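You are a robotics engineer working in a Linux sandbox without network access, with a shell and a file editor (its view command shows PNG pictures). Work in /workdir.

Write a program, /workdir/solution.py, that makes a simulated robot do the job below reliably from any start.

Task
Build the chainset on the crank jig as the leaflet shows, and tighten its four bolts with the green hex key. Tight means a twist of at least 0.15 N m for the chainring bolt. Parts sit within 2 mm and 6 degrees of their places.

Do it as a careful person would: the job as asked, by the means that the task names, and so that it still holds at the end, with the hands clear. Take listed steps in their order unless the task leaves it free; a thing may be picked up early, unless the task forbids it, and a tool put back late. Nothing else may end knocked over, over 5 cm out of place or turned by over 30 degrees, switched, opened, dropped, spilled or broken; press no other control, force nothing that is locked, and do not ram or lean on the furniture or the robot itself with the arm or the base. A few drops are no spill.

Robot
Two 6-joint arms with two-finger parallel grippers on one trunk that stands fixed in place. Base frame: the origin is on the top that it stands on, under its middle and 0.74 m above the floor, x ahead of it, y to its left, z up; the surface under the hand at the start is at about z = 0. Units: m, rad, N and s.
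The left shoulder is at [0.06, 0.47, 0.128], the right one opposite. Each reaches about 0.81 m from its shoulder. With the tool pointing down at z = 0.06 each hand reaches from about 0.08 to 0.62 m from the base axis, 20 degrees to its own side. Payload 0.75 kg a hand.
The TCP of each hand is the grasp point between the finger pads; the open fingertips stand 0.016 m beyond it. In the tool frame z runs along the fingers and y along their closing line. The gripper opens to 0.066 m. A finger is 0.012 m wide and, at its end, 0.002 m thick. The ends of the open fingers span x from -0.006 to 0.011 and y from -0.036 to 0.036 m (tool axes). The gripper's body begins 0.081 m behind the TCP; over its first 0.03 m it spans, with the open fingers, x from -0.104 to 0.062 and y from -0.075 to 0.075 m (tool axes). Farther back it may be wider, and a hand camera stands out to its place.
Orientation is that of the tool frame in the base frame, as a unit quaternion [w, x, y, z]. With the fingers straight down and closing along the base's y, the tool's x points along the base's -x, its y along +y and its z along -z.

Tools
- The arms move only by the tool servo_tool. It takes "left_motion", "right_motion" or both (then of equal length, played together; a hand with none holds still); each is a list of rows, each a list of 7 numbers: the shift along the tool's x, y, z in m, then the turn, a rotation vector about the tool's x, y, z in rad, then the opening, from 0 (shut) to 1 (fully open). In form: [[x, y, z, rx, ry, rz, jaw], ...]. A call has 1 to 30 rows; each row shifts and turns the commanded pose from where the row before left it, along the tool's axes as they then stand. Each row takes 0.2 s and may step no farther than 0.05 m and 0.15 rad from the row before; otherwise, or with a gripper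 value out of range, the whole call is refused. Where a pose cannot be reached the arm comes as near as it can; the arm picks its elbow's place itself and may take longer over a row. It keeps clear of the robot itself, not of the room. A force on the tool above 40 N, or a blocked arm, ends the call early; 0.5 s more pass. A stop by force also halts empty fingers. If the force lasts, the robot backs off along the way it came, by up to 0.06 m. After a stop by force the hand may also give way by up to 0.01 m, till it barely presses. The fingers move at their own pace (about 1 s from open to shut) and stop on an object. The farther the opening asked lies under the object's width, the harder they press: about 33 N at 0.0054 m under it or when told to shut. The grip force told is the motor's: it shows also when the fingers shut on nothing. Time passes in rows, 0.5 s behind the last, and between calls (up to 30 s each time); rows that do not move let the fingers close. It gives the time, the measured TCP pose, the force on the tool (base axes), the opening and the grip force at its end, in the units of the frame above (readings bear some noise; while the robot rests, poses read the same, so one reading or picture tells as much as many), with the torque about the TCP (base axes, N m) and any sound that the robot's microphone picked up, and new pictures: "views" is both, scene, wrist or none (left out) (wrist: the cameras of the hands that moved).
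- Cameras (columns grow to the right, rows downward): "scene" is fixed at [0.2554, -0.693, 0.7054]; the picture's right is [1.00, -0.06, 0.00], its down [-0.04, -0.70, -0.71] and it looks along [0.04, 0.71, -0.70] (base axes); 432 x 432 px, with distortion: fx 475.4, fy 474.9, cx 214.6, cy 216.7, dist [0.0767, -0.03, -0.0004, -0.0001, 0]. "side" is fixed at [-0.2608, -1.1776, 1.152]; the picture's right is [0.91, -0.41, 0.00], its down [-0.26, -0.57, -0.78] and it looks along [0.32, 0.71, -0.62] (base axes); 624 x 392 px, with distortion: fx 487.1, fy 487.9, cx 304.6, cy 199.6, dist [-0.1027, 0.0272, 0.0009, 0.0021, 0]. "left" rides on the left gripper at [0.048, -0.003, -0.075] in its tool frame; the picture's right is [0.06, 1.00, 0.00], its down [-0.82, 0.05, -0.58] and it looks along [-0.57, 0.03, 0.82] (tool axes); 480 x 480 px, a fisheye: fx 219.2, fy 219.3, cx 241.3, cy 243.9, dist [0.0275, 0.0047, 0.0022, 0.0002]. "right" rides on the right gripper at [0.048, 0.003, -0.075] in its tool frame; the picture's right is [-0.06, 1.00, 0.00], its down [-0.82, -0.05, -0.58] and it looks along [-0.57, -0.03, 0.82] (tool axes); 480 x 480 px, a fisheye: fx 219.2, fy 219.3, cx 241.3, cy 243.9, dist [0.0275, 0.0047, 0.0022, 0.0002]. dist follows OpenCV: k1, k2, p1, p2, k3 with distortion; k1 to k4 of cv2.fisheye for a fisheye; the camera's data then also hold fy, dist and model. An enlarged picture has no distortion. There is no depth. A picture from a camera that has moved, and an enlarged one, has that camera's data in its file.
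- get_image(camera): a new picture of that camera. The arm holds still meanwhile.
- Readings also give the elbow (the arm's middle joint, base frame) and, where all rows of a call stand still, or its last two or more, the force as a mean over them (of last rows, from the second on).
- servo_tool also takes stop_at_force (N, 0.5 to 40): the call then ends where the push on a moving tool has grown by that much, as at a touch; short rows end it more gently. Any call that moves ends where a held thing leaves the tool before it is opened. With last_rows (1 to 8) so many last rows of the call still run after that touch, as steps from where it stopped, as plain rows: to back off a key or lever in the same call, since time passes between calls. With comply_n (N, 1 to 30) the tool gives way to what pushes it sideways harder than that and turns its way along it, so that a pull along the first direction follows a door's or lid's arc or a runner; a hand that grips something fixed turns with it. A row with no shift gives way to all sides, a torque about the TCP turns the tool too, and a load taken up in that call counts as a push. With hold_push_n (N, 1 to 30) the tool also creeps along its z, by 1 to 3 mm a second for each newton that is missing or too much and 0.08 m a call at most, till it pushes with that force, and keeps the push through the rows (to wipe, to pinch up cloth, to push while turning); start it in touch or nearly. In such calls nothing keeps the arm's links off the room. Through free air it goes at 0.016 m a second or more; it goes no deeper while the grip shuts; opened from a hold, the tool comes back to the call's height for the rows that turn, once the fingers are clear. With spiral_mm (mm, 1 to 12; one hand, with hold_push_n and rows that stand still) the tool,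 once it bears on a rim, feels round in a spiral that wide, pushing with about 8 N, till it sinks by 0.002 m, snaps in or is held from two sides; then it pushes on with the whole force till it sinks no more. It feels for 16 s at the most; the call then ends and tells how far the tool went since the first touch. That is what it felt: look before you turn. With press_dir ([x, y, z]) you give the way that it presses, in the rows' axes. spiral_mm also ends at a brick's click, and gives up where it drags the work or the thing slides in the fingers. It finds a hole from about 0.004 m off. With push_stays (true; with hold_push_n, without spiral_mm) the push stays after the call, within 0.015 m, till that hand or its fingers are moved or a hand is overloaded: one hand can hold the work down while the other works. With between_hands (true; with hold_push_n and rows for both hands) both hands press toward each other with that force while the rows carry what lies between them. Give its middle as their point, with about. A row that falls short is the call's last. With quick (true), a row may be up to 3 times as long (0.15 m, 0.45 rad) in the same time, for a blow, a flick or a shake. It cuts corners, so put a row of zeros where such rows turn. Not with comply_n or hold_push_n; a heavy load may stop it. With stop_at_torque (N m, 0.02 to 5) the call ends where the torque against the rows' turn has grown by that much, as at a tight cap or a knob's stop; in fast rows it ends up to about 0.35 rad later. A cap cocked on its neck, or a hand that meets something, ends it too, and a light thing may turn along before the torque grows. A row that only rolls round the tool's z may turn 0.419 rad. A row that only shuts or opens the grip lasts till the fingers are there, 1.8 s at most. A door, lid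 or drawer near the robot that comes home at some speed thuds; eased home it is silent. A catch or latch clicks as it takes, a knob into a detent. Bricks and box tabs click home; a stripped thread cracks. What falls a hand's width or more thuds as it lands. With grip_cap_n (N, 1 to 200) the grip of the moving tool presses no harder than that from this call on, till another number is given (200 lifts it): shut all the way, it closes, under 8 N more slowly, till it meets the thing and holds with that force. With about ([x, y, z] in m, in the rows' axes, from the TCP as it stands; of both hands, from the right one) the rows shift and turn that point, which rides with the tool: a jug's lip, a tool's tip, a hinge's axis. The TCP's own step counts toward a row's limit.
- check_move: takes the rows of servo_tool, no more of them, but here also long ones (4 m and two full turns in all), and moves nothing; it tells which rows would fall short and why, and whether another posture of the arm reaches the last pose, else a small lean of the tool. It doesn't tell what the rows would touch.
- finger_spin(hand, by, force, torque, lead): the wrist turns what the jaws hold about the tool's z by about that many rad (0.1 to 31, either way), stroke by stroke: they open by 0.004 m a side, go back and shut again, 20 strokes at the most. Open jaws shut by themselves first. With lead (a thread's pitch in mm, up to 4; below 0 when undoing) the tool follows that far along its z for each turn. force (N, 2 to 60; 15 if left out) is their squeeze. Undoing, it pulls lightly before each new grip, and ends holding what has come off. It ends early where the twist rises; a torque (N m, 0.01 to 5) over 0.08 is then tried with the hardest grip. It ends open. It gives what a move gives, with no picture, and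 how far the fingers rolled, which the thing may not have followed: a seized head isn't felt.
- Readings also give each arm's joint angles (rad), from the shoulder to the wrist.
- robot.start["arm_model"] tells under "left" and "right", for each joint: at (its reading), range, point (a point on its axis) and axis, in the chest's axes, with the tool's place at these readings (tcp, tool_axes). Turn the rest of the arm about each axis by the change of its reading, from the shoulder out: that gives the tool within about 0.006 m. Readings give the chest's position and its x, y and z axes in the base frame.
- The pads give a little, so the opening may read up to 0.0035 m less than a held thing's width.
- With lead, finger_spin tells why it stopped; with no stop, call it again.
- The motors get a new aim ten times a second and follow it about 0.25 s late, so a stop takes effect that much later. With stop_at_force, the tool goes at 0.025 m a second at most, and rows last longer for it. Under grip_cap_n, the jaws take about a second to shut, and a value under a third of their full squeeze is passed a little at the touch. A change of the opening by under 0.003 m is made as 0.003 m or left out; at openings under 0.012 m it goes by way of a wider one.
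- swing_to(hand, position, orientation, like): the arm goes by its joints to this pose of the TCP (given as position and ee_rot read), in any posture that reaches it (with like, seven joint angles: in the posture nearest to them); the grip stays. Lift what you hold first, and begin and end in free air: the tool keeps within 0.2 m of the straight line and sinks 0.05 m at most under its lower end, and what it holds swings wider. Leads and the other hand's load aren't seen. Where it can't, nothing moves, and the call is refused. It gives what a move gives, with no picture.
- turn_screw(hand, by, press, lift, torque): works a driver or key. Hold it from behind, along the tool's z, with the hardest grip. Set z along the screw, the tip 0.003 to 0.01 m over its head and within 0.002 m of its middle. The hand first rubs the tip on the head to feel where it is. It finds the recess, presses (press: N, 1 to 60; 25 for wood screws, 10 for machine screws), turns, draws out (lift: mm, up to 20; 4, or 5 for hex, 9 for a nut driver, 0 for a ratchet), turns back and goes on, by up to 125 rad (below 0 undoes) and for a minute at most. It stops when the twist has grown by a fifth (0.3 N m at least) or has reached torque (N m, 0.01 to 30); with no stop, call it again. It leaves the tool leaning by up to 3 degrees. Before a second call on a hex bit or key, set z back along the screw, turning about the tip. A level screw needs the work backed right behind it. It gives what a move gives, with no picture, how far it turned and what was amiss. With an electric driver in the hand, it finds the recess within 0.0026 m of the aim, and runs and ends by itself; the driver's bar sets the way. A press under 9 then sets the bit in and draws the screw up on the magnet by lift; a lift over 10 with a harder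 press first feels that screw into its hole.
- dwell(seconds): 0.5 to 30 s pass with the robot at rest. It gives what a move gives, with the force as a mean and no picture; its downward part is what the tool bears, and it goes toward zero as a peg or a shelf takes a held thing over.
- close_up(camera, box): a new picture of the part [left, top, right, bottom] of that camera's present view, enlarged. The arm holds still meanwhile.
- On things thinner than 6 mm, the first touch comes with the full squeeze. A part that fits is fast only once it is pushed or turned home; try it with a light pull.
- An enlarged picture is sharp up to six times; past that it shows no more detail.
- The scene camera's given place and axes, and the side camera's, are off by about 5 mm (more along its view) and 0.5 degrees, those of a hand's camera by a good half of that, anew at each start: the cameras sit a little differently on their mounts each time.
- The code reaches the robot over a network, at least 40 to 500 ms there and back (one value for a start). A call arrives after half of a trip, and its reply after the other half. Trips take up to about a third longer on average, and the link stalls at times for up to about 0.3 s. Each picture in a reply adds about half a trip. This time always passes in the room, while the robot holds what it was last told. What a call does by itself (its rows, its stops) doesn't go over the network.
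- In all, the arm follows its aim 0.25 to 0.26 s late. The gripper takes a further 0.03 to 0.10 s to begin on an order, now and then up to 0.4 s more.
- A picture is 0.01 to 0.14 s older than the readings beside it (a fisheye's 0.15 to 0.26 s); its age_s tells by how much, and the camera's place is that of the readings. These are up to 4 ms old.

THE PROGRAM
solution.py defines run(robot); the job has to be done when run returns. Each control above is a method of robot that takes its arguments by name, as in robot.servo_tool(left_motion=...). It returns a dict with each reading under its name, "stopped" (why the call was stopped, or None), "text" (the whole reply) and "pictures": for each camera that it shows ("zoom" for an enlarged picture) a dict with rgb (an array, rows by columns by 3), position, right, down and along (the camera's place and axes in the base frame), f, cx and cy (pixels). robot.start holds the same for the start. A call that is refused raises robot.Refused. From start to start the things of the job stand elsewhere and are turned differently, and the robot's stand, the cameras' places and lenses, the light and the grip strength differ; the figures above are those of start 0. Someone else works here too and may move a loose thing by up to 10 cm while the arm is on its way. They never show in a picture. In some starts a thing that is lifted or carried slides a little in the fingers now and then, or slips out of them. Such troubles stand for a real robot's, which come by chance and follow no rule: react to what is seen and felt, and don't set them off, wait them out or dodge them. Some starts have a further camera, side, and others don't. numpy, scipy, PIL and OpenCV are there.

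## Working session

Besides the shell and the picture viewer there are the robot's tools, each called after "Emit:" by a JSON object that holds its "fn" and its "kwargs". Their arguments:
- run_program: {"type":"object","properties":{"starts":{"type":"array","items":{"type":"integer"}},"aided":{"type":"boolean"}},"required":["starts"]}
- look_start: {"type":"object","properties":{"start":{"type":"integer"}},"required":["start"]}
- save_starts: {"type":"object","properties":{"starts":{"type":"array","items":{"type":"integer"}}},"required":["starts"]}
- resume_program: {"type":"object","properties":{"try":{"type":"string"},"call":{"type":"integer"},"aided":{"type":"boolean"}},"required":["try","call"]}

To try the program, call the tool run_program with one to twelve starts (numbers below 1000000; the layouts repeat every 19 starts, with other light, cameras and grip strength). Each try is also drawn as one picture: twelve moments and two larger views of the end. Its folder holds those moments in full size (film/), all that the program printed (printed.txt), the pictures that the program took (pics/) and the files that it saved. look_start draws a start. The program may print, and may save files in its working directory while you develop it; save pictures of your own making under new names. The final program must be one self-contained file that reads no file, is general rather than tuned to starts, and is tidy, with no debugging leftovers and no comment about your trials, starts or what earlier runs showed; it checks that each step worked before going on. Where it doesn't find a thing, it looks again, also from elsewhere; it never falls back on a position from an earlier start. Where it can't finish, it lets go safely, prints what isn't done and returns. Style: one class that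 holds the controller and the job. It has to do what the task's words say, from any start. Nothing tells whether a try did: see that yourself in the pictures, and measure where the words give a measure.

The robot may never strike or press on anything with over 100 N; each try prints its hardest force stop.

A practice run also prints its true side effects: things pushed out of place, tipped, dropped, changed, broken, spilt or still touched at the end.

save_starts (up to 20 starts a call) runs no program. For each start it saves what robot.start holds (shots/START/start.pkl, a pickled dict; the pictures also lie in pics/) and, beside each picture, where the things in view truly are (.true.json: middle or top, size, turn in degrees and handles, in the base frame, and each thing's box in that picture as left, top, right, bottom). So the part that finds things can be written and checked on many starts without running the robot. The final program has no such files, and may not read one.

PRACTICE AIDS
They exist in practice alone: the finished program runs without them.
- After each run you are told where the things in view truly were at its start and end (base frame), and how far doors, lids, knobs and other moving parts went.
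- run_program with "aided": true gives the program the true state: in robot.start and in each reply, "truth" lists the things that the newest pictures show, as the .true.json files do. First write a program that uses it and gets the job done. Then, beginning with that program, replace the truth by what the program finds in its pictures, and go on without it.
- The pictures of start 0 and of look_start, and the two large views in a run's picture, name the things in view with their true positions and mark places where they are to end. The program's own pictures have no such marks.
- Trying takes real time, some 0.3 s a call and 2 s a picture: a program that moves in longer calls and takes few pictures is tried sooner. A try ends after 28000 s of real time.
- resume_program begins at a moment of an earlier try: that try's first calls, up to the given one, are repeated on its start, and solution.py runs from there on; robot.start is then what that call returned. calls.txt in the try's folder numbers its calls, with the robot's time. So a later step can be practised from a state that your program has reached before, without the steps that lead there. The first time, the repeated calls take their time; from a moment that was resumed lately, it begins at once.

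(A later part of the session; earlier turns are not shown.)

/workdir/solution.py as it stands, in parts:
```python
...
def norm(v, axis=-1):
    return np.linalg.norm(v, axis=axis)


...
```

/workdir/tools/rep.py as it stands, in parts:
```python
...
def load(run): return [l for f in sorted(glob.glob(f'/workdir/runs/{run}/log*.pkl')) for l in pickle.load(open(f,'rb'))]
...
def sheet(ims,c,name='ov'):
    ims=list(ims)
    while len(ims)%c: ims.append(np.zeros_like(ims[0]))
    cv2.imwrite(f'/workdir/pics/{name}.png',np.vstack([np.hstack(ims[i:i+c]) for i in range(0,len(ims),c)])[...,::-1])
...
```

Emit:
{"fn": "run_program", "kwargs": {"starts": [135,136,137,138,139,140,141,142,143,144,145,146]}}

```text
start 135: the program ran to its end; ended at 1933 s after 1034 calls; force stops 0; side effects: none; picture: runs/044_start135/film.png
truly, at the start (base frame, m): crank arm middle [0.414, -0.035, 0.037], turned -96.0 degrees; chain guard middle [0.409, 0.228, 0.028], turned -96.0 degrees; big chainring middle [0.367, -0.261, 0.026], turned -96.0 degrees; small chainring middle [0.24, 0.204, 0.026], turned -96.0 degrees; chainring spacer middle [0.234, -0.218, 0.023], turned -96.0 degrees; chainring spacer middle [0.23, -0.253, 0.023], turned -96.0 degrees; chainring spacer middle [0.227, -0.289, 0.023], turned -96.0 degrees; chainring spacer middle [0.223, -0.325, 0.023], turned -96.0 degrees; chainring bolt middle [0.107, -0.266, 0.006], turned 172.0 degrees; chainring bolt middle [0.338, -0.147, 0.018], turned 64.0 degrees; chainring bolt middle [0.164, -0.349, 0.018], turned 155.0 degrees; chainring bolt middle [0.122, -0.158, 0.006], turned -151.0 degrees; hex key middle [0.271, -0.372, 0.064], turned -6.0 degrees; chainset board middle [0.314,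 -0.029, 0.024], turned -96.0 degrees; crank jig middle [0.236, -0.062, 0.032], turned -96.0 degrees; chainset leaflet middle [0.593, -0.057, 0.133], turned -96.0 degrees
truly, at the end (base frame, m): crank arm middle [0.236, -0.059, 0.055], turned -96.0 degrees; chain guard middle [0.243, 0.012, 0.057], turned -96.0 degrees; big chainring middle [0.243, 0.012, 0.062], turned -96.0 degrees; small chainring middle [0.244, 0.012, 0.07], turned -96.0 degrees; chainring spacer middle [0.273, 0.036, 0.066], turned 29.0 degrees; chainring spacer middle [0.22, 0.042, 0.066], turned -163.0 degrees; chainring spacer middle [0.268, -0.017, 0.066], turned -15.0 degrees; chainring spacer middle [0.214, -0.012, 0.066], turned -144.0 degrees; chainring bolt middle [0.214, -0.012, 0.071], turned 144.0 degrees; chainring bolt middle [0.22, 0.042, 0.071], turned -140.0 degrees; chainring bolt middle [0.268, -0.017, 0.071], turned -45.0 degrees; chainring bolt middle [0.273, 0.036, 0.071], turned 133.0 degrees; hex key middle [0.272, -0.372, 0.064], turned -6.0 degrees; scrap tray middle [0.335, -0.745, 0.013], turned -96.0 degrees; crank jig middle [0.236, -0.062, 0.032], turned -96.0 degrees; chainset board middle [0.314, -0.03, 0.024], turned -96.0 degrees
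The chainset is built and its four bolts are tight.

start 136: the program ran to its end; ended at 1824 s after 988 calls; force stops 0; side effects: none; picture: runs/044_start136/film.png
truly, at the start (base frame, m): crank arm middle [0.377, 0.013, 0.037], turned -83.0 degrees; chain guard middle [0.316, 0.269, 0.028], turned -83.0 degrees; big chainring middle [0.379, -0.217, 0.026], turned -83.0 degrees; small chainring middle [0.156, 0.209, 0.026], turned -83.0 degrees; chainring spacer middle [0.24, -0.204, 0.023], turned -83.0 degrees; chainring spacer middle [0.244, -0.239, 0.023], turned -83.0 degrees; chainring spacer middle [0.248, -0.275, 0.023], turned -83.0 degrees; chainring spacer middle [0.252, -0.311, 0.023], turned -83.0 degrees; chainring bolt middle [0.392, -0.329, 0.018], turned 52.0 degrees; chainring bolt middle [0.14, -0.081, 0.018], turned 15.0 degrees; chainring bolt middle [0.211, -0.228, 0.018], turned 75.0 degrees; chainring bolt middle [0.206, -0.358, 0.018], turned 132.0 degrees; hex key middle [0.309, -0.346, 0.064], turned 7.0 degrees; chainset board middle [0.278, -0.003, 0.024], turned -83.0 degrees; chainset leaflet middle [0.56, -0.005, 0.133], turned -84.0 degrees; crank jig middle [0.208, -0.051, 0.032], turned -83.0 degrees
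truly, at the end (base frame, m): crank arm middle [0.207, -0.047, 0.055], turned -84.0 degrees; chain guard middle [0.198, 0.023, 0.057], turned -84.0 degrees; big chainring middle [0.198, 0.023, 0.062], turned -84.0 degrees; small chainring middle [0.199, 0.024, 0.07], turned -84.0 degrees; chainring spacer middle [0.222, 0.053, 0.066], turned -157.0 degrees; chainring spacer middle [0.169, 0.047, 0.066], turned -137.0 degrees; chainring spacer middle [0.228, 0.0, 0.066], turned -127.0 degrees; chainring spacer middle [0.175, -0.006, 0.066], turned -131.0 degrees; chainring bolt middle [0.175, -0.006, 0.071], turned -118.0 degrees; chainring bolt middle [0.222, 0.053, 0.071], turned -50.0 degrees; chainring bolt middle [0.169, 0.047, 0.071], turned -26.0 degrees; chainring bolt middle [0.228, 0.0, 0.071], turned -39.0 degrees; hex key middle [0.306, -0.347, 0.064], turned 6.0 degrees; scrap tray middle [0.452, -0.697, 0.013], turned -83.0 degrees; crank jig middle [0.207, -0.052, 0.032], turned -84.0 degrees
The chainset is built and its four bolts are tight.

start 137: the program ran to its end; ended at 2004 s after 1094 calls; force stops 0; side effects: none; picture: runs/044_start137/film.png
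truly, at the start (base frame, m): crank arm middle [0.454, -0.022, 0.037], turned -95.0 degrees; chain guard middle [0.445, 0.241, 0.028], turned -95.0 degrees; big chainring middle [0.411, -0.248, 0.026], turned -95.0 degrees; small chainring middle [0.276, 0.214, 0.026], turned -95.0 degrees; chainring spacer middle [0.276, -0.207, 0.023], turned -95.0 degrees; chainring spacer middle [0.274, -0.243, 0.023], turned -95.0 degrees; chainring spacer middle [0.271, -0.279, 0.023], turned -95.0 degrees; chainring spacer middle [0.268, -0.315, 0.023], turned -95.0 degrees; chainring bolt middle [0.183, -0.237, 0.018], turned 174.0 degrees; chainring bolt middle [0.276, -0.401, 0.007], turned -52.0 degrees; chainring bolt middle [0.234, -0.325, 0.018], turned 87.0 degrees; chainring bolt middle [0.323, -0.402, 0.007], turned 63.0 degrees; crank jig middle [0.276, -0.052, 0.032], turned -95.0 degrees; hex key middle [0.316, -0.361, 0.064], turned -5.0 degrees; chainset board middle [0.354, -0.018, 0.024], turned -95.0 degrees; chainset leaflet middle [0.636, -0.034, 0.133], turned -93.0 degrees
truly, at the end (base frame, m): crank arm middle [0.276, -0.048, 0.055], turned -95.0 degrees; chain guard middle [0.282, 0.023, 0.057], turned -95.0 degrees; big chainring middle [0.283, 0.023, 0.062], turned -95.0 degrees; small chainring middle [0.283, 0.023, 0.07], turned -95.0 degrees; chainring spacer middle [0.311, 0.048, 0.066], turned 169.0 degrees; chainring spacer middle [0.258, 0.052, 0.066], turned 29.0 degrees; chainring spacer middle [0.307, -0.006, 0.066], turned -160.0 degrees; chainring spacer middle [0.254, -0.001, 0.066], turned -155.0 degrees; chainring bolt middle [0.258, 0.052, 0.071], turned -38.0 degrees; chainring bolt middle [0.307, -0.006, 0.071], turned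 -85.0 degrees; chainring bolt middle [0.253, -0.001, 0.071], turned 160.0 degrees; chainring bolt middle [0.311, 0.048, 0.071], turned -62.0 degrees; hex key middle [0.317, -0.361, 0.064], turned -5.0 degrees; scrap tray middle [0.387, -0.733, 0.013], turned -95.0 degrees; crank jig middle [0.276, -0.051, 0.032], turned -95.0 degrees; chainset board middle [0.354, -0.018, 0.024], turned -95.0 degrees
The chainset is built and its four bolts are tight.

start 138: the program ran to its end; ended at 1997 s after 1049 calls; force stops 0; side effects: none; picture: runs/044_start138/film.png
truly, at the start (base frame, m): crank arm middle [0.418, 0.04, 0.037], turned -95.0 degrees; chain guard middle [0.41, 0.303, 0.028], turned -95.0 degrees; big chainring middle [0.374, -0.186, 0.026], turned -95.0 degrees; small chainring middle [0.241, 0.277, 0.026], turned -95.0 degrees; chainring spacer middle [0.24, -0.145, 0.023], turned -95.0 degrees; chainring spacer middle [0.237, -0.181, 0.023], turned -95.0 degrees; chainring spacer middle [0.234, -0.217, 0.023], turned -95.0 degrees; chainring spacer middle [0.231, -0.252, 0.023], turned -95.0 degrees; chainring bolt middle [0.252, 0.153, 0.018], turned 175.0 degrees; chainring bolt middle [0.279, -0.199, 0.018], turned 22.0 degrees; chainring bolt middle [0.152, -0.266, 0.018], turned 56.0 degrees; chainring bolt middle [0.261, -0.255, 0.018], turned -36.0 degrees; hex key middle [0.279, -0.299, 0.064], turned -5.0 degrees; chainset board middle [0.318, 0.044, 0.024], turned -95.0 degrees; crank jig middle [0.24, 0.011, 0.032], turned -95.0 degrees; chainset leaflet middle [0.599, 0.016, 0.133], turned -95.0 degrees
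truly, at the end (base frame, m): crank arm middle [0.241, 0.014, 0.055], turned -95.0 degrees; chain guard middle [0.247, 0.085, 0.057], turned -95.0 degrees; big chainring middle [0.246, 0.085, 0.062], turned -95.0 degrees; small chainring middle [0.247, 0.085, 0.07], turned -95.0 degrees; chainring spacer middle [0.276, 0.11, 0.066], turned 72.0 degrees; chainring spacer middle [0.222, 0.115, 0.066], turned 140.0 degrees; chainring spacer middle [0.271, 0.056, 0.066], turned 28.0 degrees; chainring spacer middle [0.218, 0.061, 0.066], turned -174.0 degrees; chainring bolt middle [0.276, 0.11, 0.071], turned -16.0 degrees; chainring bolt middle [0.218, 0.061, 0.071], turned -53.0 degrees; chainring bolt middle [0.222, 0.114, 0.071], turned 130.0 degrees; chainring bolt middle [0.271, 0.056, 0.071], turned -51.0 degrees; hex key middle [0.28, -0.3, 0.064], turned -6.0 degrees; scrap tray middle [0.348, -0.671, 0.013], turned -95.0 degrees; chainset board middle [0.318, 0.044, 0.024], turned -95.0 degrees; rusty bearing middle [0.324, -0.774, 0.024], turned 85.0 degrees
The chainset is built and its four bolts are tight.

start 139: the program ran to its end; ended at 1591 s after 917 calls; force stops 0; side effects: none; picture: runs/044_start139/film.png
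truly, at the start (base frame, m): crank arm middle [0.462, 0.057, 0.037], turned -84.0 degrees; chain guard middle [0.406, 0.314, 0.028], turned -84.0 degrees; big chainring middle [0.461, -0.173, 0.026], turned -84.0 degrees; small chainring middle [0.245, 0.257, 0.026], turned -84.0 degrees; chainring spacer middle [0.322, -0.157, 0.023], turned -84.0 degrees; chainring spacer middle [0.326, -0.193, 0.023], turned -84.0 degrees; chainring spacer middle [0.329, -0.229, 0.023], turned -84.0 degrees; chainring spacer middle [0.333, -0.265, 0.023], turned -84.0 degrees; chainring bolt middle [0.461, -0.069, 0.018], turned -173.0 degrees; chainring bolt middle [0.216, -0.051, 0.018], turned -135.0 degrees; chainring bolt middle [0.38, -0.342, 0.007], turned 169.0 degrees; chainring bolt middle [0.313, -0.296, 0.018], turned 80.0 degrees; crank jig middle [0.293, -0.004, 0.032], turned -84.0 degrees; hex key middle [0.389, -0.301, 0.064], turned 6.0 degrees; chainset board middle [0.363, 0.043, 0.024], turned -84.0 degrees; chainset leaflet middle [0.642, 0.072, 0.133], turned -84.0 degrees
truly, at the end (base frame, m): crank arm middle [0.293, -0.001, 0.055], turned -84.0 degrees; chain guard middle [0.286, 0.07, 0.057], turned -85.0 degrees; big chainring middle [0.286, 0.069, 0.062], turned -84.0 degrees; small chainring middle [0.286, 0.07, 0.07], turned -84.0 degrees; chainring spacer middle [0.31, 0.099, 0.066], turned 83.0 degrees; chainring spacer middle [0.257, 0.094, 0.066], turned 174.0 degrees; chainring spacer middle [0.315, 0.045, 0.066], turned -163.0 degrees; chainring spacer middle [0.262, 0.04, 0.066], turned -171.0 degrees; chainring bolt middle [0.315, 0.046, 0.071], turned -18.0 degrees; chainring bolt middle [0.31, 0.099, 0.071], turned -17.0 degrees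; chainring bolt middle [0.257, 0.094, 0.071], turned -60.0 degrees; chainring bolt middle [0.262, 0.04, 0.071], turned -42.0 degrees; hex key middle [0.389, -0.302, 0.064], turned 5.0 degrees; scrap tray middle [0.526, -0.654, 0.013], turned -84.0 degrees; chainset board middle [0.364, 0.043, 0.024], turned -84.0 degrees; chainset leaflet middle [0.642, 0.072, 0.133], turned -84.0 degrees
The chainset is built and its four bolts are tight.

start 140: the program ran to its end; ended at 1965 s after 1015 calls; force stops 0; side effects: none; picture: runs/044_start140/film.png
truly, at the start (base frame, m): crank arm middle [0.48, -0.009, 0.037], turned -96.0 degrees; chain guard middle [0.479, 0.254, 0.028], turned -96.0 degrees; big chainring middle [0.429, -0.234, 0.026], turned -96.0 degrees; small chainring middle [0.31, 0.233, 0.026], turned -96.0 degrees; chainring spacer middle [0.296, -0.188, 0.023], turned -96.0 degrees; chainring spacer middle [0.292, -0.224, 0.023], turned -96.0 degrees; chainring spacer middle [0.288, -0.26, 0.023], turned -96.0 degrees; chainring spacer middle [0.284, -0.296, 0.023], turned -96.0 degrees; chainring bolt middle [0.388, -0.097, 0.018], turned -151.0 degrees; chainring bolt middle [0.212, -0.09, 0.018], turned 95.0 degrees; chainring bolt middle [0.314, -0.379, 0.006], turned -171.0 degrees; chainring bolt middle [0.372, -0.013, 0.018], turned -161.0 degrees; hex key middle [0.331, -0.343, 0.064], turned -6.0 degrees; crank jig middle [0.301, -0.033, 0.032], turned -96.0 degrees; chainset board middle [0.38, -0.002, 0.024], turned -96.0 degrees; chainset leaflet middle [0.66, -0.036, 0.133], turned -96.0 degrees
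truly, at the end (base frame, m): crank arm middle [0.301, -0.029, 0.055], turned -96.0 degrees; chain guard middle [0.309, 0.042, 0.057], turned -96.0 degrees; big chainring middle [0.309, 0.042, 0.062], turned -96.0 degrees; small chainring middle [0.31, 0.042, 0.07], turned -96.0 degrees; chainring spacer middle [0.338, 0.066, 0.066], turned 50.0 degrees; chainring spacer middle [0.286, 0.072, 0.066], turned 34.0 degrees; chainring spacer middle [0.332, 0.012, 0.066], turned 5.0 degrees; chainring spacer middle [0.28, 0.018, 0.066], turned -165.0 degrees; chainring bolt middle [0.285, 0.071, 0.071], turned -156.0 degrees; chainring bolt middle [0.339, 0.066, 0.071], turned -110.0 degrees; chainring bolt middle [0.279, 0.018, 0.071], turned 169.0 degrees; chainring bolt middle [0.333, 0.012, 0.071], turned -96.0 degrees; hex key middle [0.331, -0.342, 0.064], turned -7.0 degrees; scrap tray middle [0.389, -0.717, 0.013], turned -96.0 degrees; crank jig middle [0.301, -0.033, 0.032], turned -97.0 degrees; chainset board middle [0.38, -0.002, 0.024], turned -96.0 degrees
The chainset is built and its four bolts are tight.

start 141: the program ran to its end; ended at 1951 s after 1171 calls; force stops 0; side effects: none; picture: runs/044_start141/film.png
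truly, at the start (base frame, m): crank arm middle [0.431, 0.018, 0.037], turned -91.0 degrees; chain guard middle [0.405, 0.279, 0.028], turned -91.0 degrees; big chainring middle [0.402, -0.211, 0.026], turned -91.0 degrees; small chainring middle [0.239, 0.242, 0.026], turned -91.0 degrees; chainring spacer middle [0.266, -0.178, 0.023], turned -91.0 degrees; chainring spacer middle [0.265, -0.214, 0.023], turned -91.0 degrees; chainring spacer middle [0.264, -0.25, 0.023], turned -91.0 degrees; chainring spacer middle [0.264, -0.286, 0.023], turned -91.0 degrees; chainring bolt middle [0.289, -0.365, 0.007], turned -14.0 degrees; chainring bolt middle [0.211, -0.331, 0.018], turned 136.0 degrees; chainring bolt middle [0.179, -0.074, 0.018], turned 166.0 degrees; chainring bolt middle [0.156, -0.194, 0.007], turned -124.0 degrees; hex key middle [0.315, -0.329, 0.064], turned -1.0 degrees; chainset board middle [0.331, 0.016, 0.024], turned -91.0 degrees; crank jig middle [0.255, -0.023, 0.032], turned -91.0 degrees; chainset leaflet middle [0.608, 0.023, 0.133], turned -90.0 degrees
truly, at the end (base frame, m): crank arm middle [0.255, -0.02, 0.055], turned -91.0 degrees; chain guard middle [0.257, 0.052, 0.057], turned -91.0 degrees; big chainring middle [0.257, 0.052, 0.062], turned -91.0 degrees; small chainring middle [0.257, 0.052, 0.07], turned -92.0 degrees; chainring spacer middle [0.284, 0.078, 0.066], turned 56.0 degrees; chainring spacer middle [0.231, 0.079, 0.066], turned -176.0 degrees; chainring spacer middle [0.283, 0.024, 0.066], turned -148.0 degrees; chainring spacer middle [0.229, 0.025, 0.066], turned -164.0 degrees; chainring bolt middle [0.23, 0.079, 0.071], turned -22.0 degrees; chainring bolt middle [0.283, 0.024, 0.071], turned -90.0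 degrees; chainring bolt middle [0.284, 0.078, 0.071], turned 25.0 degrees; chainring bolt middle [0.229, 0.025, 0.071], turned -145.0 degrees; hex key middle [0.313, -0.33, 0.064], turned -1.0 degrees; scrap tray middle [0.409, -0.696, 0.013], turned -91.0 degrees; chainset board middle [0.33, 0.015, 0.024], turned -91.0 degrees; crank jig middle [0.255, -0.023, 0.032], turned -91.0 degrees
The chainset is built and its four bolts are tight.

start 142: the program ran to its end; ended at 2123 s after 938 calls; force stops 0; side effects: none; picture: runs/044_start142/film.png
truly, at the start (base frame, m): crank arm middle [0.457, 0.134, 0.037], turned -85.0 degrees; chain guard middle [0.403, 0.391, 0.028], turned -85.0 degrees; big chainring middle [0.454, -0.097, 0.026], turned -85.0 degrees; small chainring middle [0.242, 0.335, 0.026], turned -85.0 degrees; chainring spacer middle [0.315, -0.08, 0.023], turned -85.0 degrees; chainring spacer middle [0.318, -0.116, 0.023], turned -85.0 degrees; chainring spacer middle [0.322, -0.151, 0.023], turned -85.0 degrees; chainring spacer middle [0.325, -0.187, 0.023], turned -85.0 degrees; chainring bolt middle [0.398, 0.154, 0.018], turned -99.0 degrees; chainring bolt middle [0.181, 0.147, 0.007], turned -102.0 degrees; chainring bolt middle [0.208, 0.07, 0.018], turned -179.0 degrees; chainring bolt middle [0.204, -0.181, 0.006], turned -162.0 degrees; crank jig middle [0.287, 0.073, 0.032], turned -85.0 degrees; chainset board middle [0.358, 0.12, 0.024], turned -85.0 degrees; hex key middle [0.381, -0.224, 0.064], turned 5.0 degrees; chainset leaflet middle [0.637, 0.222, 0.133], turned -84.0 degrees
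truly, at the end (base frame, m): crank arm middle [0.287, 0.076, 0.055], turned -85.0 degrees; chain guard middle [0.281, 0.147, 0.057], turned -85.0 degrees; big chainring middle [0.281, 0.147, 0.062], turned -85.0 degrees; small chainring middle [0.281, 0.147, 0.07], turned -85.0 degrees; chainring spacer middle [0.305, 0.176, 0.066], turned 48.0 degrees; chainring spacer middle [0.252, 0.171, 0.066], turned 69.0 degrees; chainring spacer middle [0.31, 0.123, 0.066], turned 155.0 degrees; chainring spacer middle [0.257, 0.118, 0.066], turned 149.0 degrees; chainring bolt middle [0.251, 0.171, 0.071], turned 137.0 degrees; chainring bolt middle [0.305, 0.177, 0.071], turned 72.0 degrees; chainring bolt middle [0.257, 0.118, 0.071], turned 90.0 degrees; chainring bolt middle [0.31, 0.123, 0.071], turned 124.0 degrees; hex key middle [0.383, -0.224, 0.064], turned 5.0 degrees; chainset leaflet middle [0.637, 0.222, 0.133], turned -84.0 degrees; scrap tray middle [0.515, -0.578, 0.013], turned -85.0 degrees; chainset board middle [0.358, 0.12, 0.024], turned -85.0 degrees
The chainset is built and its four bolts are tight.

start 143: the program ran to its end; ended at 1967 s after 1005 calls; force stops 0; side effects: none; picture: runs/044_start143/film.png
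truly, at the start (base frame, m): crank arm middle [0.401, 0.035, 0.037], turned -93.0 degrees; chain guard middle [0.386, 0.298, 0.028], turned -93.0 degrees; big chainring middle [0.364, -0.192, 0.026], turned -93.0 degrees; small chainring middle [0.218, 0.267, 0.026], turned -93.0 degrees; chainring spacer middle [0.228, -0.154, 0.023], turned -93.0 degrees; chainring spacer middle [0.226, -0.19, 0.023], turned -93.0 degrees; chainring spacer middle [0.224, -0.226, 0.023], turned -93.0 degrees; chainring spacer middle [0.222, -0.262, 0.023], turned -93.0 degrees; chainring bolt middle [0.114, -0.337, 0.007], turned 72.0 degrees; chainring bolt middle [0.043, -0.32, 0.006], turned -129.0 degrees; chainring bolt middle [0.297, -0.085, 0.018], turned 102.0 degrees; chainring bolt middle [0.298, -0.048, 0.018], turned 131.0 degrees; chainset board middle [0.301, 0.037, 0.024], turned -93.0 degrees; hex key middle [0.272, -0.307, 0.064], turned -3.0 degrees; crank jig middle [0.224, 0.001, 0.032], turned -93.0 degrees; chainset leaflet middle [0.58, -0.017, 0.133], turned -94.0 degrees
truly, at the end (base frame, m): crank arm middle [0.225, 0.005, 0.055], turned -93.0 degrees; chain guard middle [0.228, 0.076, 0.057], turned -93.0 degrees; big chainring middle [0.229, 0.076, 0.062], turned -93.0 degrees; small chainring middle [0.229, 0.076, 0.07], turned -93.0 degrees; chainring spacer middle [0.257, 0.101, 0.066], turned -166.0 degrees; chainring spacer middle [0.204, 0.104, 0.066], turned 167.0 degrees; chainring spacer middle [0.254, 0.048, 0.066], turned 179.0 degrees; chainring spacer middle [0.201, 0.051, 0.066], turned -161.0 degrees; chainring bolt middle [0.2, 0.051, 0.071], turned 118.0 degrees; chainring bolt middle [0.257, 0.101, 0.071], turned 147.0 degrees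; chainring bolt middle [0.254, 0.048, 0.071], turned -49.0 degrees; chainring bolt middle [0.204, 0.104, 0.071], turned 161.0 degrees; hex key middle [0.271, -0.307, 0.064], turned -4.0 degrees; scrap tray middle [0.352, -0.677, 0.013], turned -93.0 degrees; chainset board middle [0.301, 0.037, 0.024], turned -93.0 degrees; rusty bearing middle [0.331, -0.781, 0.024], turned 87.0 degrees
The chainset is built and its four bolts are tight.

start 144: the program ran to its end; ended at 2348 s after 1280 calls; force stops 0; side effects: none; picture: runs/044_start144/film.png
truly, at the start (base frame, m): crank arm middle [0.442, 0.006, 0.037], turned -94.0 degrees; chain guard middle [0.429, 0.269, 0.028], turned -94.0 degrees; big chainring middle [0.403, -0.22, 0.026], turned -94.0 degrees; small chainring middle [0.26, 0.239, 0.026], turned -94.0 degrees; chainring spacer middle [0.268, -0.182, 0.023], turned -94.0 degrees; chainring spacer middle [0.266, -0.218, 0.023], turned -94.0 degrees; chainring spacer middle [0.264, -0.254, 0.023], turned -94.0 degrees; chainring spacer middle [0.261, -0.29, 0.023], turned -94.0 degrees; chainring bolt middle [0.194, -0.077, 0.018], turned 168.0 degrees; chainring bolt middle [0.387, 0.055, 0.018], turned 78.0 degrees; chainring bolt middle [0.175, -0.2, 0.018], turned 123.0 degrees; chainring bolt middle [0.403, -0.324, 0.018], turned 131.0 degrees; crank jig middle [0.265, -0.026, 0.032], turned -94.0 degrees; hex key middle [0.311, -0.335, 0.064], turned -4.0 degrees; chainset board middle [0.342, 0.009, 0.024], turned -94.0 degrees; chainset leaflet middle [0.619, 0.006, 0.133], turned -92.0 degrees
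truly, at the end (base frame, m): crank arm middle [0.262, -0.023, 0.055], turned -94.0 degrees; chain guard middle [0.267, 0.048, 0.057], turned -94.0 degrees; big chainring middle [0.268, 0.048, 0.062], turned -94.0 degrees; small chainring middle [0.268, 0.048, 0.07], turned -94.0 degrees; chainring spacer middle [0.296, 0.073, 0.066], turned 150.0 degrees; chainring spacer middle [0.243, 0.077, 0.066], turned -173.0 degrees; chainring spacer middle [0.292, 0.019, 0.066], turned -168.0 degrees; chainring spacer middle [0.239, 0.023, 0.066], turned -159.0 degrees; chainring bolt middle [0.239, 0.023, 0.071], turned 138.0 degrees; chainring bolt middle [0.296, 0.073, 0.071], turned 21.0 degrees; chainring bolt middle [0.292, 0.019, 0.071], turned -91.0 degrees; chainring bolt middle [0.243, 0.077, 0.071], turned -59.0 degrees; hex key middle [0.306, -0.336, 0.064], turned -3.0 degrees; scrap tray middle [0.388, -0.705, 0.013], turned -94.0 degrees; crank jig middle [0.262, -0.027, 0.032], turned -94.0 degrees; chainset board middle [0.339, 0.008, 0.024], turned -94.0 degrees
The chainset is built and its four bolts are tight.

start 145: the program ran to its end; ended at 1867 s after 1154 calls; force stops 0; side effects: none; picture: runs/044_start145/film.png
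truly, at the start (base frame, m): crank arm middle [0.45, -0.001, 0.037], turned -95.0 degrees; chain guard middle [0.442, 0.262, 0.028], turned -95.0 degrees; big chainring middle [0.405, -0.227, 0.026], turned -95.0 degrees; small chainring middle [0.273, 0.236, 0.026], turned -95.0 degrees; chainring spacer middle [0.271, -0.185, 0.023], turned -95.0 degrees; chainring spacer middle [0.268, -0.221, 0.023], turned -95.0 degrees; chainring spacer middle [0.265, -0.257, 0.023], turned -95.0 degrees; chainring spacer middle [0.262, -0.293, 0.023], turned -95.0 degrees; chainring bolt middle [0.23, -0.313, 0.018], turned -4.0 degrees; chainring bolt middle [0.367, 0.041, 0.018], turned 75.0 degrees; chainring bolt middle [0.229, -0.221, 0.018], turned 129.0 degrees; chainring bolt middle [0.175, -0.309, 0.018], turned 22.0 degrees; hex key middle [0.31, -0.339, 0.064], turned -5.0 degrees; crank jig middle [0.271, -0.03, 0.032], turned -95.0 degrees; chainset board middle [0.35, 0.004, 0.024], turned -95.0 degrees; chainset leaflet middle [0.631, 0.005, 0.133], turned -93.0 degrees
truly, at the end (base frame, m): crank arm middle [0.269, -0.026, 0.055], turned -95.0 degrees; chain guard middle [0.276, 0.045, 0.057], turned -95.0 degrees; big chainring middle [0.276, 0.045, 0.062], turned -95.0 degrees; small chainring middle [0.276, 0.045, 0.07], turned -95.0 degrees; chainring spacer middle [0.305, 0.069, 0.066], turned 50.0 degrees; chainring spacer middle [0.252, 0.074, 0.066], turned 178.0 degrees; chainring spacer middle [0.3, 0.016, 0.066], turned 6.0 degrees; chainring spacer middle [0.247, 0.02, 0.066], turned 6.0 degrees; chainring bolt middle [0.251, 0.074, 0.071], turned -144.0 degrees; chainring bolt middle [0.305, 0.069, 0.071], turned 46.0 degrees; chainring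 bolt middle [0.247, 0.02, 0.071], turned 169.0 degrees; chainring bolt middle [0.3, 0.016, 0.071], turned -54.0 degrees; hex key middle [0.304, -0.34, 0.064], turned -6.0 degrees; scrap tray middle [0.379, -0.711, 0.013], turned -95.0 degrees; crank jig middle [0.269, -0.03, 0.032], turned -95.0 degrees
The chainset is built and its four bolts are tight.

start 146: the program ran to its end; ended at 1865 s after 999 calls; force stops 0; side effects: none; picture: runs/044_start146/film.png
truly, at the start (base frame, m): crank arm middle [0.427, 0.008, 0.037], turned -93.0 degrees; chain guard middle [0.41, 0.27, 0.028], turned -93.0 degrees; big chainring middle [0.391, -0.22, 0.026], turned -93.0 degrees; small chainring middle [0.242, 0.238, 0.026], turned -93.0 degrees; chainring spacer middle [0.255, -0.183, 0.023], turned -93.0 degrees; chainring spacer middle [0.254, -0.219, 0.023], turned -93.0 degrees; chainring spacer middle [0.252, -0.255, 0.023], turned -93.0 degrees; chainring spacer middle [0.25, -0.291, 0.023], turned -93.0 degrees; chainring bolt middle [0.157, -0.27, 0.018], turned -13.0 degrees; chainring bolt middle [0.327, 0.078, 0.018], turned 18.0 degrees; chainring bolt middle [0.178, -0.008, 0.018], turned -17.0 degrees; chainring bolt middle [0.29, -0.228, 0.018], turned -19.0 degrees; hex key middle [0.3, -0.335, 0.064], turned -3.0 degrees; crank jig middle [0.25, -0.027, 0.032], turned -93.0 degrees; chainset board middle [0.327, 0.009, 0.024], turned -93.0 degrees; chainset leaflet middle [0.611, -0.051, 0.133], turned -93.0 degrees
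truly, at the end (base frame, m): crank arm middle [0.251, -0.024, 0.055], turned -93.0 degrees; chain guard middle [0.254, 0.048, 0.057], turned -93.0 degrees; big chainring middle [0.254, 0.047, 0.062], turned -93.0 degrees; small chainring middle [0.254, 0.048, 0.07], turned -93.0 degrees; chainring spacer middle [0.282, 0.073, 0.066], turned -175.0 degrees; chainring spacer middle [0.229, 0.076, 0.066], turned -167.0 degrees; chainring spacer middle [0.279, 0.019, 0.066], turned -146.0 degrees; chainring spacer middle [0.226, 0.022, 0.066], turned -150.0 degrees; chainring bolt middle [0.28, 0.019, 0.071], turned -63.0 degrees; chainring bolt middle [0.282, 0.073, 0.071], turned 24.0 degrees; chainring bolt middle [0.226, 0.022, 0.071], turned 102.0 degrees; chainring bolt middle [0.229, 0.076, 0.071], turned 151.0 degrees; hex key middle [0.3, -0.336, 0.064], turned -2.0 degrees; scrap tray middle [0.382, -0.705, 0.013], turned -93.0 degrees; crank jig middle [0.25, -0.028, 0.032], turned -93.0 degrees; chainset leaflet middle [0.611, -0.051, 0.133], turned -93.0 degrees
The chainset is built and its four bolts are tight.
```

View /workdir/runs/044_start144/film.png

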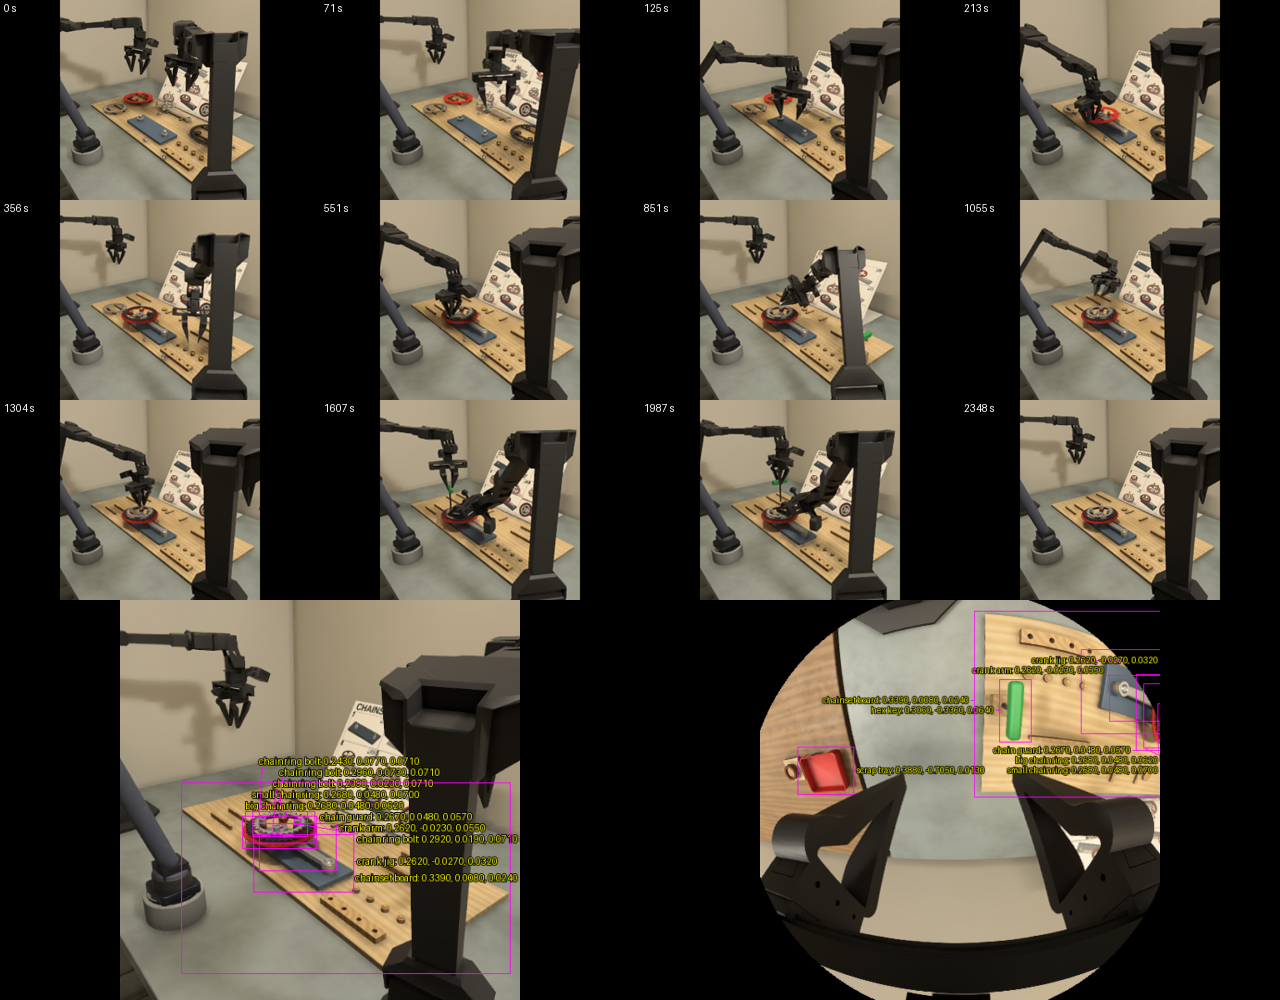

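```bash
cd /workdir; cmp solution.py keep/solution_v4.py && echo same; sed -n 1,30p solution.py; grep -n "open(\|pickle\|truth\|print(\|^import\|^from\|^class " solution.py; grep -n "#" solution.py | grep -v -- '-----'; ls runs/044_start144; head -5 runs/044_start144/calls.txt
```

```text
same
"""Builds the chainset on the crank jig and tightens its four bolts with the green hex key.

The order is the leaflet's: crank, guard, big ring, four spacers, small ring, four bolts.
Parts are found, and checked in the fingers and in their seats, by fitting their outlines to the hands' pictures.
The same pictures tell how the arms' readings err, so that the hands can be aimed to a fraction of a millimetre.
"""
import functools
import itertools
from types import SimpleNamespace as Record

import cv2
import numpy as np
from scipy.linalg import block_diag
from scipy.spatial import ConvexHull
from scipy.spatial.distance import cdist
from scipy.spatial.transform import Rotation

# Lengths are in millimetres and angles in radians; a pose is a 4 x 4 matrix.
DEG = np.pi / 180
EX, EY, EZ = np.eye(3)


# ---------------------------------------------------------------- poses

def frame(shift=(0, 0, 0), turn=(0, 0, 0)):
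    pose = np.eye(4)
    pose[:3, :3] = cv2.Rodrigues(np.array(turn, float))[0]
    pose[:3, 3] = shift
    return pose

7:import functools
8:import itertools
9:from types import SimpleNamespace as Record
11:import cv2
12:import numpy as np
13:from scipy.linalg import block_diag
14:from scipy.spatial import ConvexHull
15:from scipy.spatial.distance import cdist
16:from scipy.spatial.transform import Rotation
965:class ChainsetBuilder:
2142:            print('The chainset is built and its four bolts are tight.')
2144:            print(f'Gave up, as {trouble}. Not done:', ', '.join(step[0] for step in to_do) or 'parking the hands')
18:# Lengths are in millimetres and angles in radians; a pose is a 4 x 4 matrix.
234:# Places on the board: x runs along it from the guard's end, y toward the leaflet.
241:# Heights over the crank's foot; a bolt stands at its own before it is turned, and at BOLT_HOME when it is down.
329:# How each part can rest on a level surface, and the yaws (in degrees) that tell its looks apart.
801:# The leans (in degrees) at which a part may be pinched, each with a cost.
928:# How far a joint lands from where it is sent.
930:# Likely errors: of the board's place, then for each arm of its foot, its joint readings and its camera's mount.
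933:# The board lies loose, and a touch may shove it.
943:# For each kind of part: the points at which it is threaded on, how deep, from what heights it may be let fall home,
944:# how closely it is aimed (level, height, tilt, yaw), how far from its seat (level, height) it may seem once it is
945:# there, by what share a picture may err about its distance, and how much of its outline a picture has to show.
957:# The parts in the leaflet's order, each with the post that it goes on.
961:# The twist (N m) read at a bolt that is just down, and at a tight one (0.15, the wrist's friction, and a margin).
1324:                # Of the key's dark shaft a view from the side tells only how it lies across that view.
calls.txt
film
film.png
pics
printed.txt
solution.py
1 23.2 s swing_to
2 24.9 s swing_to
3 31.4 s servo_tool
4 31.6 s close_up
5 33.6 s close_up
```

```bash
cd /workdir; ls runs/044_start144/pics | wc -l; ls runs/044_start144/pics | sed -n '1,14p'; cat runs/044_start144/pics/$(ls runs/044_start144/pics | grep zoom.*json | sed -n 20p); echo; cat runs/044_start144/printed.txt | head; sed -n 961,963p solution.py
python3 - <<'EOF'
import numpy as np
# true end places from the reply: jig (x,y,yaw), crank, guard, big, small (x,y,yaw), spacers, bolts
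D={135:((236,-62,-96),(236,-59,-96),(243,12,-96),(243,12,-96),(244,12,-96),[(273,36),(220,42),(268,-17),(214,-12)],[(214,-12),(220,42),(268,-17),(273,36)]),
136:((207,-52,-84),(207,-47,-84),(198,23,-84),(198,23,-84),(199,24,-84),[(222,53),(169,47),(228,0),(175,-6)],[(175,-6),(222,53),(169,47),(228,0)]),
137:((276,-51,-95),(276,-48,-95),(282,23,-95),(283,23,-95),(283,23,-95),[(311,48),(258,52),(307,-6),(254,-1)],[(258,52),(307,-6),(253,-1),(311,48)]),
138:((240,11,-95),(241,14,-95),(247,85,-95),(246,85,-95),(247,85,-95),[(276,110),(222,115),(271,56),(218,61)],[(276,110),(218,61),(222,114),(271,56)]),
139:((293,-4,-84),(293,-1,-84),(286,70,-85),(286,69,-84),(286,70,-84),[(310,99),(257,94),(315,45),(262,40)],[(315,46),(310,99),(257,94),(262,40)]),
140:((301,-33,-97),(301,-29,-96),(309,42,-96),(309,42,-96),(310,42,-96),[(338,66),(286,72),(332,12),(280,18)],[(285,71),(339,66),(279,18),(333,12)]),
141:((255,-23,-91),(255,-20,-91),(257,52,-91),(257,52,-91),(257,52,-92),[(284,78),(231,79),(283,24),(229,25)],[(230,79),(283,24),(284,78),(229,25)]),
142:((287,73,-85),(287,76,-85),(281,147,-85),(281,147,-85),(281,147,-85),[(305,176),(252,171),(310,123),(257,118)],[(251,171),(305,177),(257,118),(310,123)]),
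143:((224,1,-93),(225,5,-93),(228,76,-93),(229,76,-93),(229,76,-93),[(257,101),(204,104),(254,48),(201,51)],[(200,51),(257,101),(254,48),(204,104)]),
144:((262,-27,-94),(262,-23,-94),(267,48,-94),(268,48,-94),(268,48,-94),[(296,73),(243,77),(292,19),(239,23)],[(239,23),(296,73),(292,19),(243,77)]),
145:((269,-30,-95),(269,-26,-95),(276,45,-95),(276,45,-95),(276,45,-95),[(305,69),(252,74),(300,16),(247,20)],[(251,74),(305,69),(247,20),(300,16)]),
146:((250,-28,-93),(251,-24,-93),(254,48,-93),(254,47,-93),(254,48,-93),[(282,73),(229,76),(279,19),(226,22)],[(280,19),(282,73),(226,22),(229,76)])}
for s,(j,c,g,b,m,sp,bo) in D.items():
    a=np.radians(c[2]); R=np.array([[np.cos(a),-np.sin(a)],[np.sin(a),np.cos(a)]])
    hubj=np.array(j[:2])+R@(-75,0); hub=np.array(c[:2])+R@(-71.5,0)
    posts=[hub+R@(38*np.cos(t),38*np.sin(t)) for t in np.radians([45,135,225,315])]
    near=lambda ps:max(min(np.linalg.norm(np.array(p)-q) for q in posts) for p in ps)
    print(s,'crank %.1f rings %.1f spacers %.1f bolts %.1f turn %d'%(np.linalg.norm(hub-hubj),max(np.linalg.norm(np.array(r[:2])-hub) for r in (g,b,m)),near(sp),near(bo),max(abs(r[2]-j[2]) for r in (c,g,b,m))))
EOF
```

```text
662
000_left.json
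000_left.png
000_right.json
000_right.png
000_scene.json
000_scene.png
000_side.json
000_side.png
006_zoom.json
006_zoom.png
007_zoom.json
007_zoom.png
010_zoom.json
010_zoom.png
{"position": [0.2535, -0.4261, 0.282], "right": [0.7285, 0.684, -0.0375], "down": [0.6197, -0.6346, 0.4618], "along": [0.2921, -0.3596, -0.8862], "f": 111.9, "cx": 239.8, "cy": 239.8, "age_s": 0.232}
The chainset is built and its four bolts are tight.
# The twist (N m) read at a bolt that is just down, and at a tight one (0.15, the wrist's friction, and a margin).
SNUG, TIGHT = 0.2, 0.48

135 crank 0.6 rings 0.5 spacers 0.7 bolts 0.7 turn 0
136 crank 1.6 rings 1.9 spacers 1.6 bolts 1.6 turn 0
137 crank 0.6 rings 0.8 spacers 0.9 bolts 0.5 turn 0
138 crank 0.8 rings 1.3 spacers 1.0 bolts 0.9 turn 0
139 crank 0.6 rings 1.2 spacers 1.2 bolts 1.0 turn 1
140 crank 0.6 rings 1.5 spacers 1.5 bolts 1.0 turn 1
141 crank 0.5 rings 0.9 spacers 1.2 bolts 0.4 turn 1
142 crank 0.6 rings 0.3 spacers 0.7 bolts 0.9 turn 0
143 crank 1.0 rings 0.8 spacers 0.9 bolts 0.9 turn 0
144 crank 0.6 rings 1.1 spacers 0.9 bolts 0.9 turn 0
145 crank 0.6 rings 0.8 spacers 1.2 bolts 1.2 turn 0
146 crank 1.0 rings 1.0 spacers 1.2 bolts 1.0 turn 0
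```

```bash
cd /workdir; python3 - <<'EOF'
import json,glob,os,re
for s in range(135,147):
    d=f'runs/044_start{s}'
    T={int(l.split()[0]):float(l.split()[1]) for l in open(d+'/calls.txt') if l[0].isdigit()}
    ev=[]
    for f in sorted(glob.glob(d+'/pics/*_zoom.json'),key=lambda f:int(os.path.basename(f).split('_')[0])):
        j=json.load(open(f)); n=int(os.path.basename(f).split('_')[0])
        if j['position'][2]>0.255 and j['f']<200: ev.append('%d(%.0fs)'%(n,T.get(n-1,0)))
    print(s,' '.join(ev))
EOF
```

```text
135 30(80s)
136 29(79s) 47(115s) 58(138s)
137 29(83s) 48(125s)
138 29(84s) 47(120s) 58(146s)
139 28(72s) 46(109s) 57(132s)
140 30(86s) 49(129s) 60(160s)
141 27(73s) 45(110s) 56(135s)
142 30(93s) 44(125s) 53(153s) 92(239s)
143 29(84s) 44(115s) 56(141s) 67(169s) 102(240s)
144 29(84s) 45(116s) 56(143s)
145 27(69s) 45(102s) 56(130s) 493(868s)
146 29(79s) 44(110s) 56(136s) 70(165s) 80(193s) 88(207s) 441(859s)
```

```bash
cd /workdir; python3 - <<'EOF'
import json,glob,os,cv2,numpy as np
rows=[]
for s,c in ((142,92),(143,102),(145,493),(146,441)):
    fs=sorted(glob.glob(f'runs/044_start{s}/pics/*_zoom.png'),key=lambda f:int(os.path.basename(f).split('_')[0]))
    ns=[int(os.path.basename(f).split('_')[0]) for f in fs]; i=ns.index(c)
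    row=[]
    for k in range(i-6,i+1):
        im=cv2.resize(cv2.imread(fs[k]),(230,230),interpolation=cv2.INTER_AREA); cv2.putText(im,f'{s}:{ns[k]}',(4,16),0,.55,(0,255,255),2); row.append(im)
    rows.append(np.hstack(row))
cv2.imwrite('pics/sheet.png',np.vstack(rows))
EOF
```

```text
(no output)
```

View /workdir/pics/sheet.png

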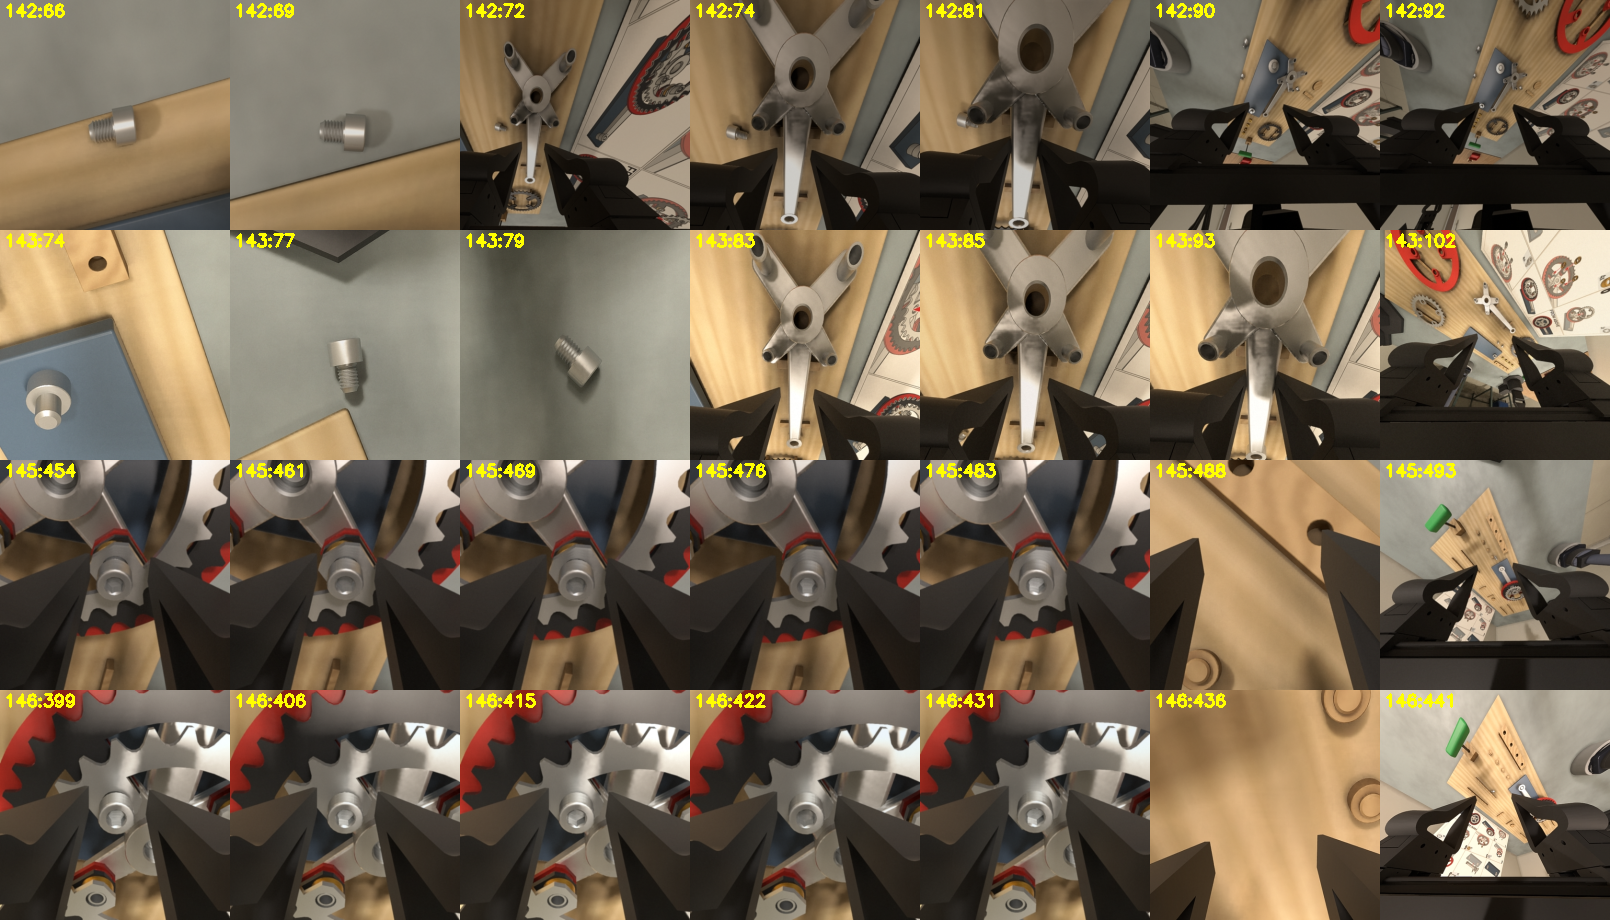

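```bash
cd /workdir; sed -n 78,92p runs/044_start142/calls.txt; cat runs/044_start1*/calls.txt | awk '{$1="";$2="";print}' | sort | uniq -c; python3 - <<'EOF'
import glob,os,cv2,numpy as np
for s in (144,141):
    fs=sorted(glob.glob(f'runs/044_start{s}/pics/*_zoom.png'),key=lambda f:int(os.path.basename(f).split('_')[0]))
    fs=[f for f in fs if int(os.path.basename(f).split('_')[0])>68][::2]
    ims=[]
    for f in fs:
        im=cv2.resize(cv2.imread(f),(120,120),interpolation=cv2.INTER_AREA); cv2.putText(im,os.path.basename(f).split('_')[0],(2,12),0,.42,(0,255,255),1); ims.append(im)
    ims+=[np.zeros_like(ims[0])]*(-len(ims)%15)
    cv2.imwrite(f'pics/sheet{s}.png',np.vstack([np.hstack(ims[i:i+15]) for i in range(0,len(ims),15)]))
EOF
```

```text
78 215.8 s servo_tool
79 217.6 s servo_tool
80 219.4 s servo_tool
81 221.1 s servo_tool
82 223.5 s servo_tool
83 225.7 s servo_tool
84 226.3 s close_up
85 230.5 s servo_tool
86 231.0 s close_up
87 233.3 s servo_tool
88 233.8 s close_up
89 236.0 s servo_tool
90 238.1 s servo_tool
91 238.6 s close_up
92 241.2 s servo_tool
   3296   s close_up
   9324   s servo_tool
     24   s swing_to
```

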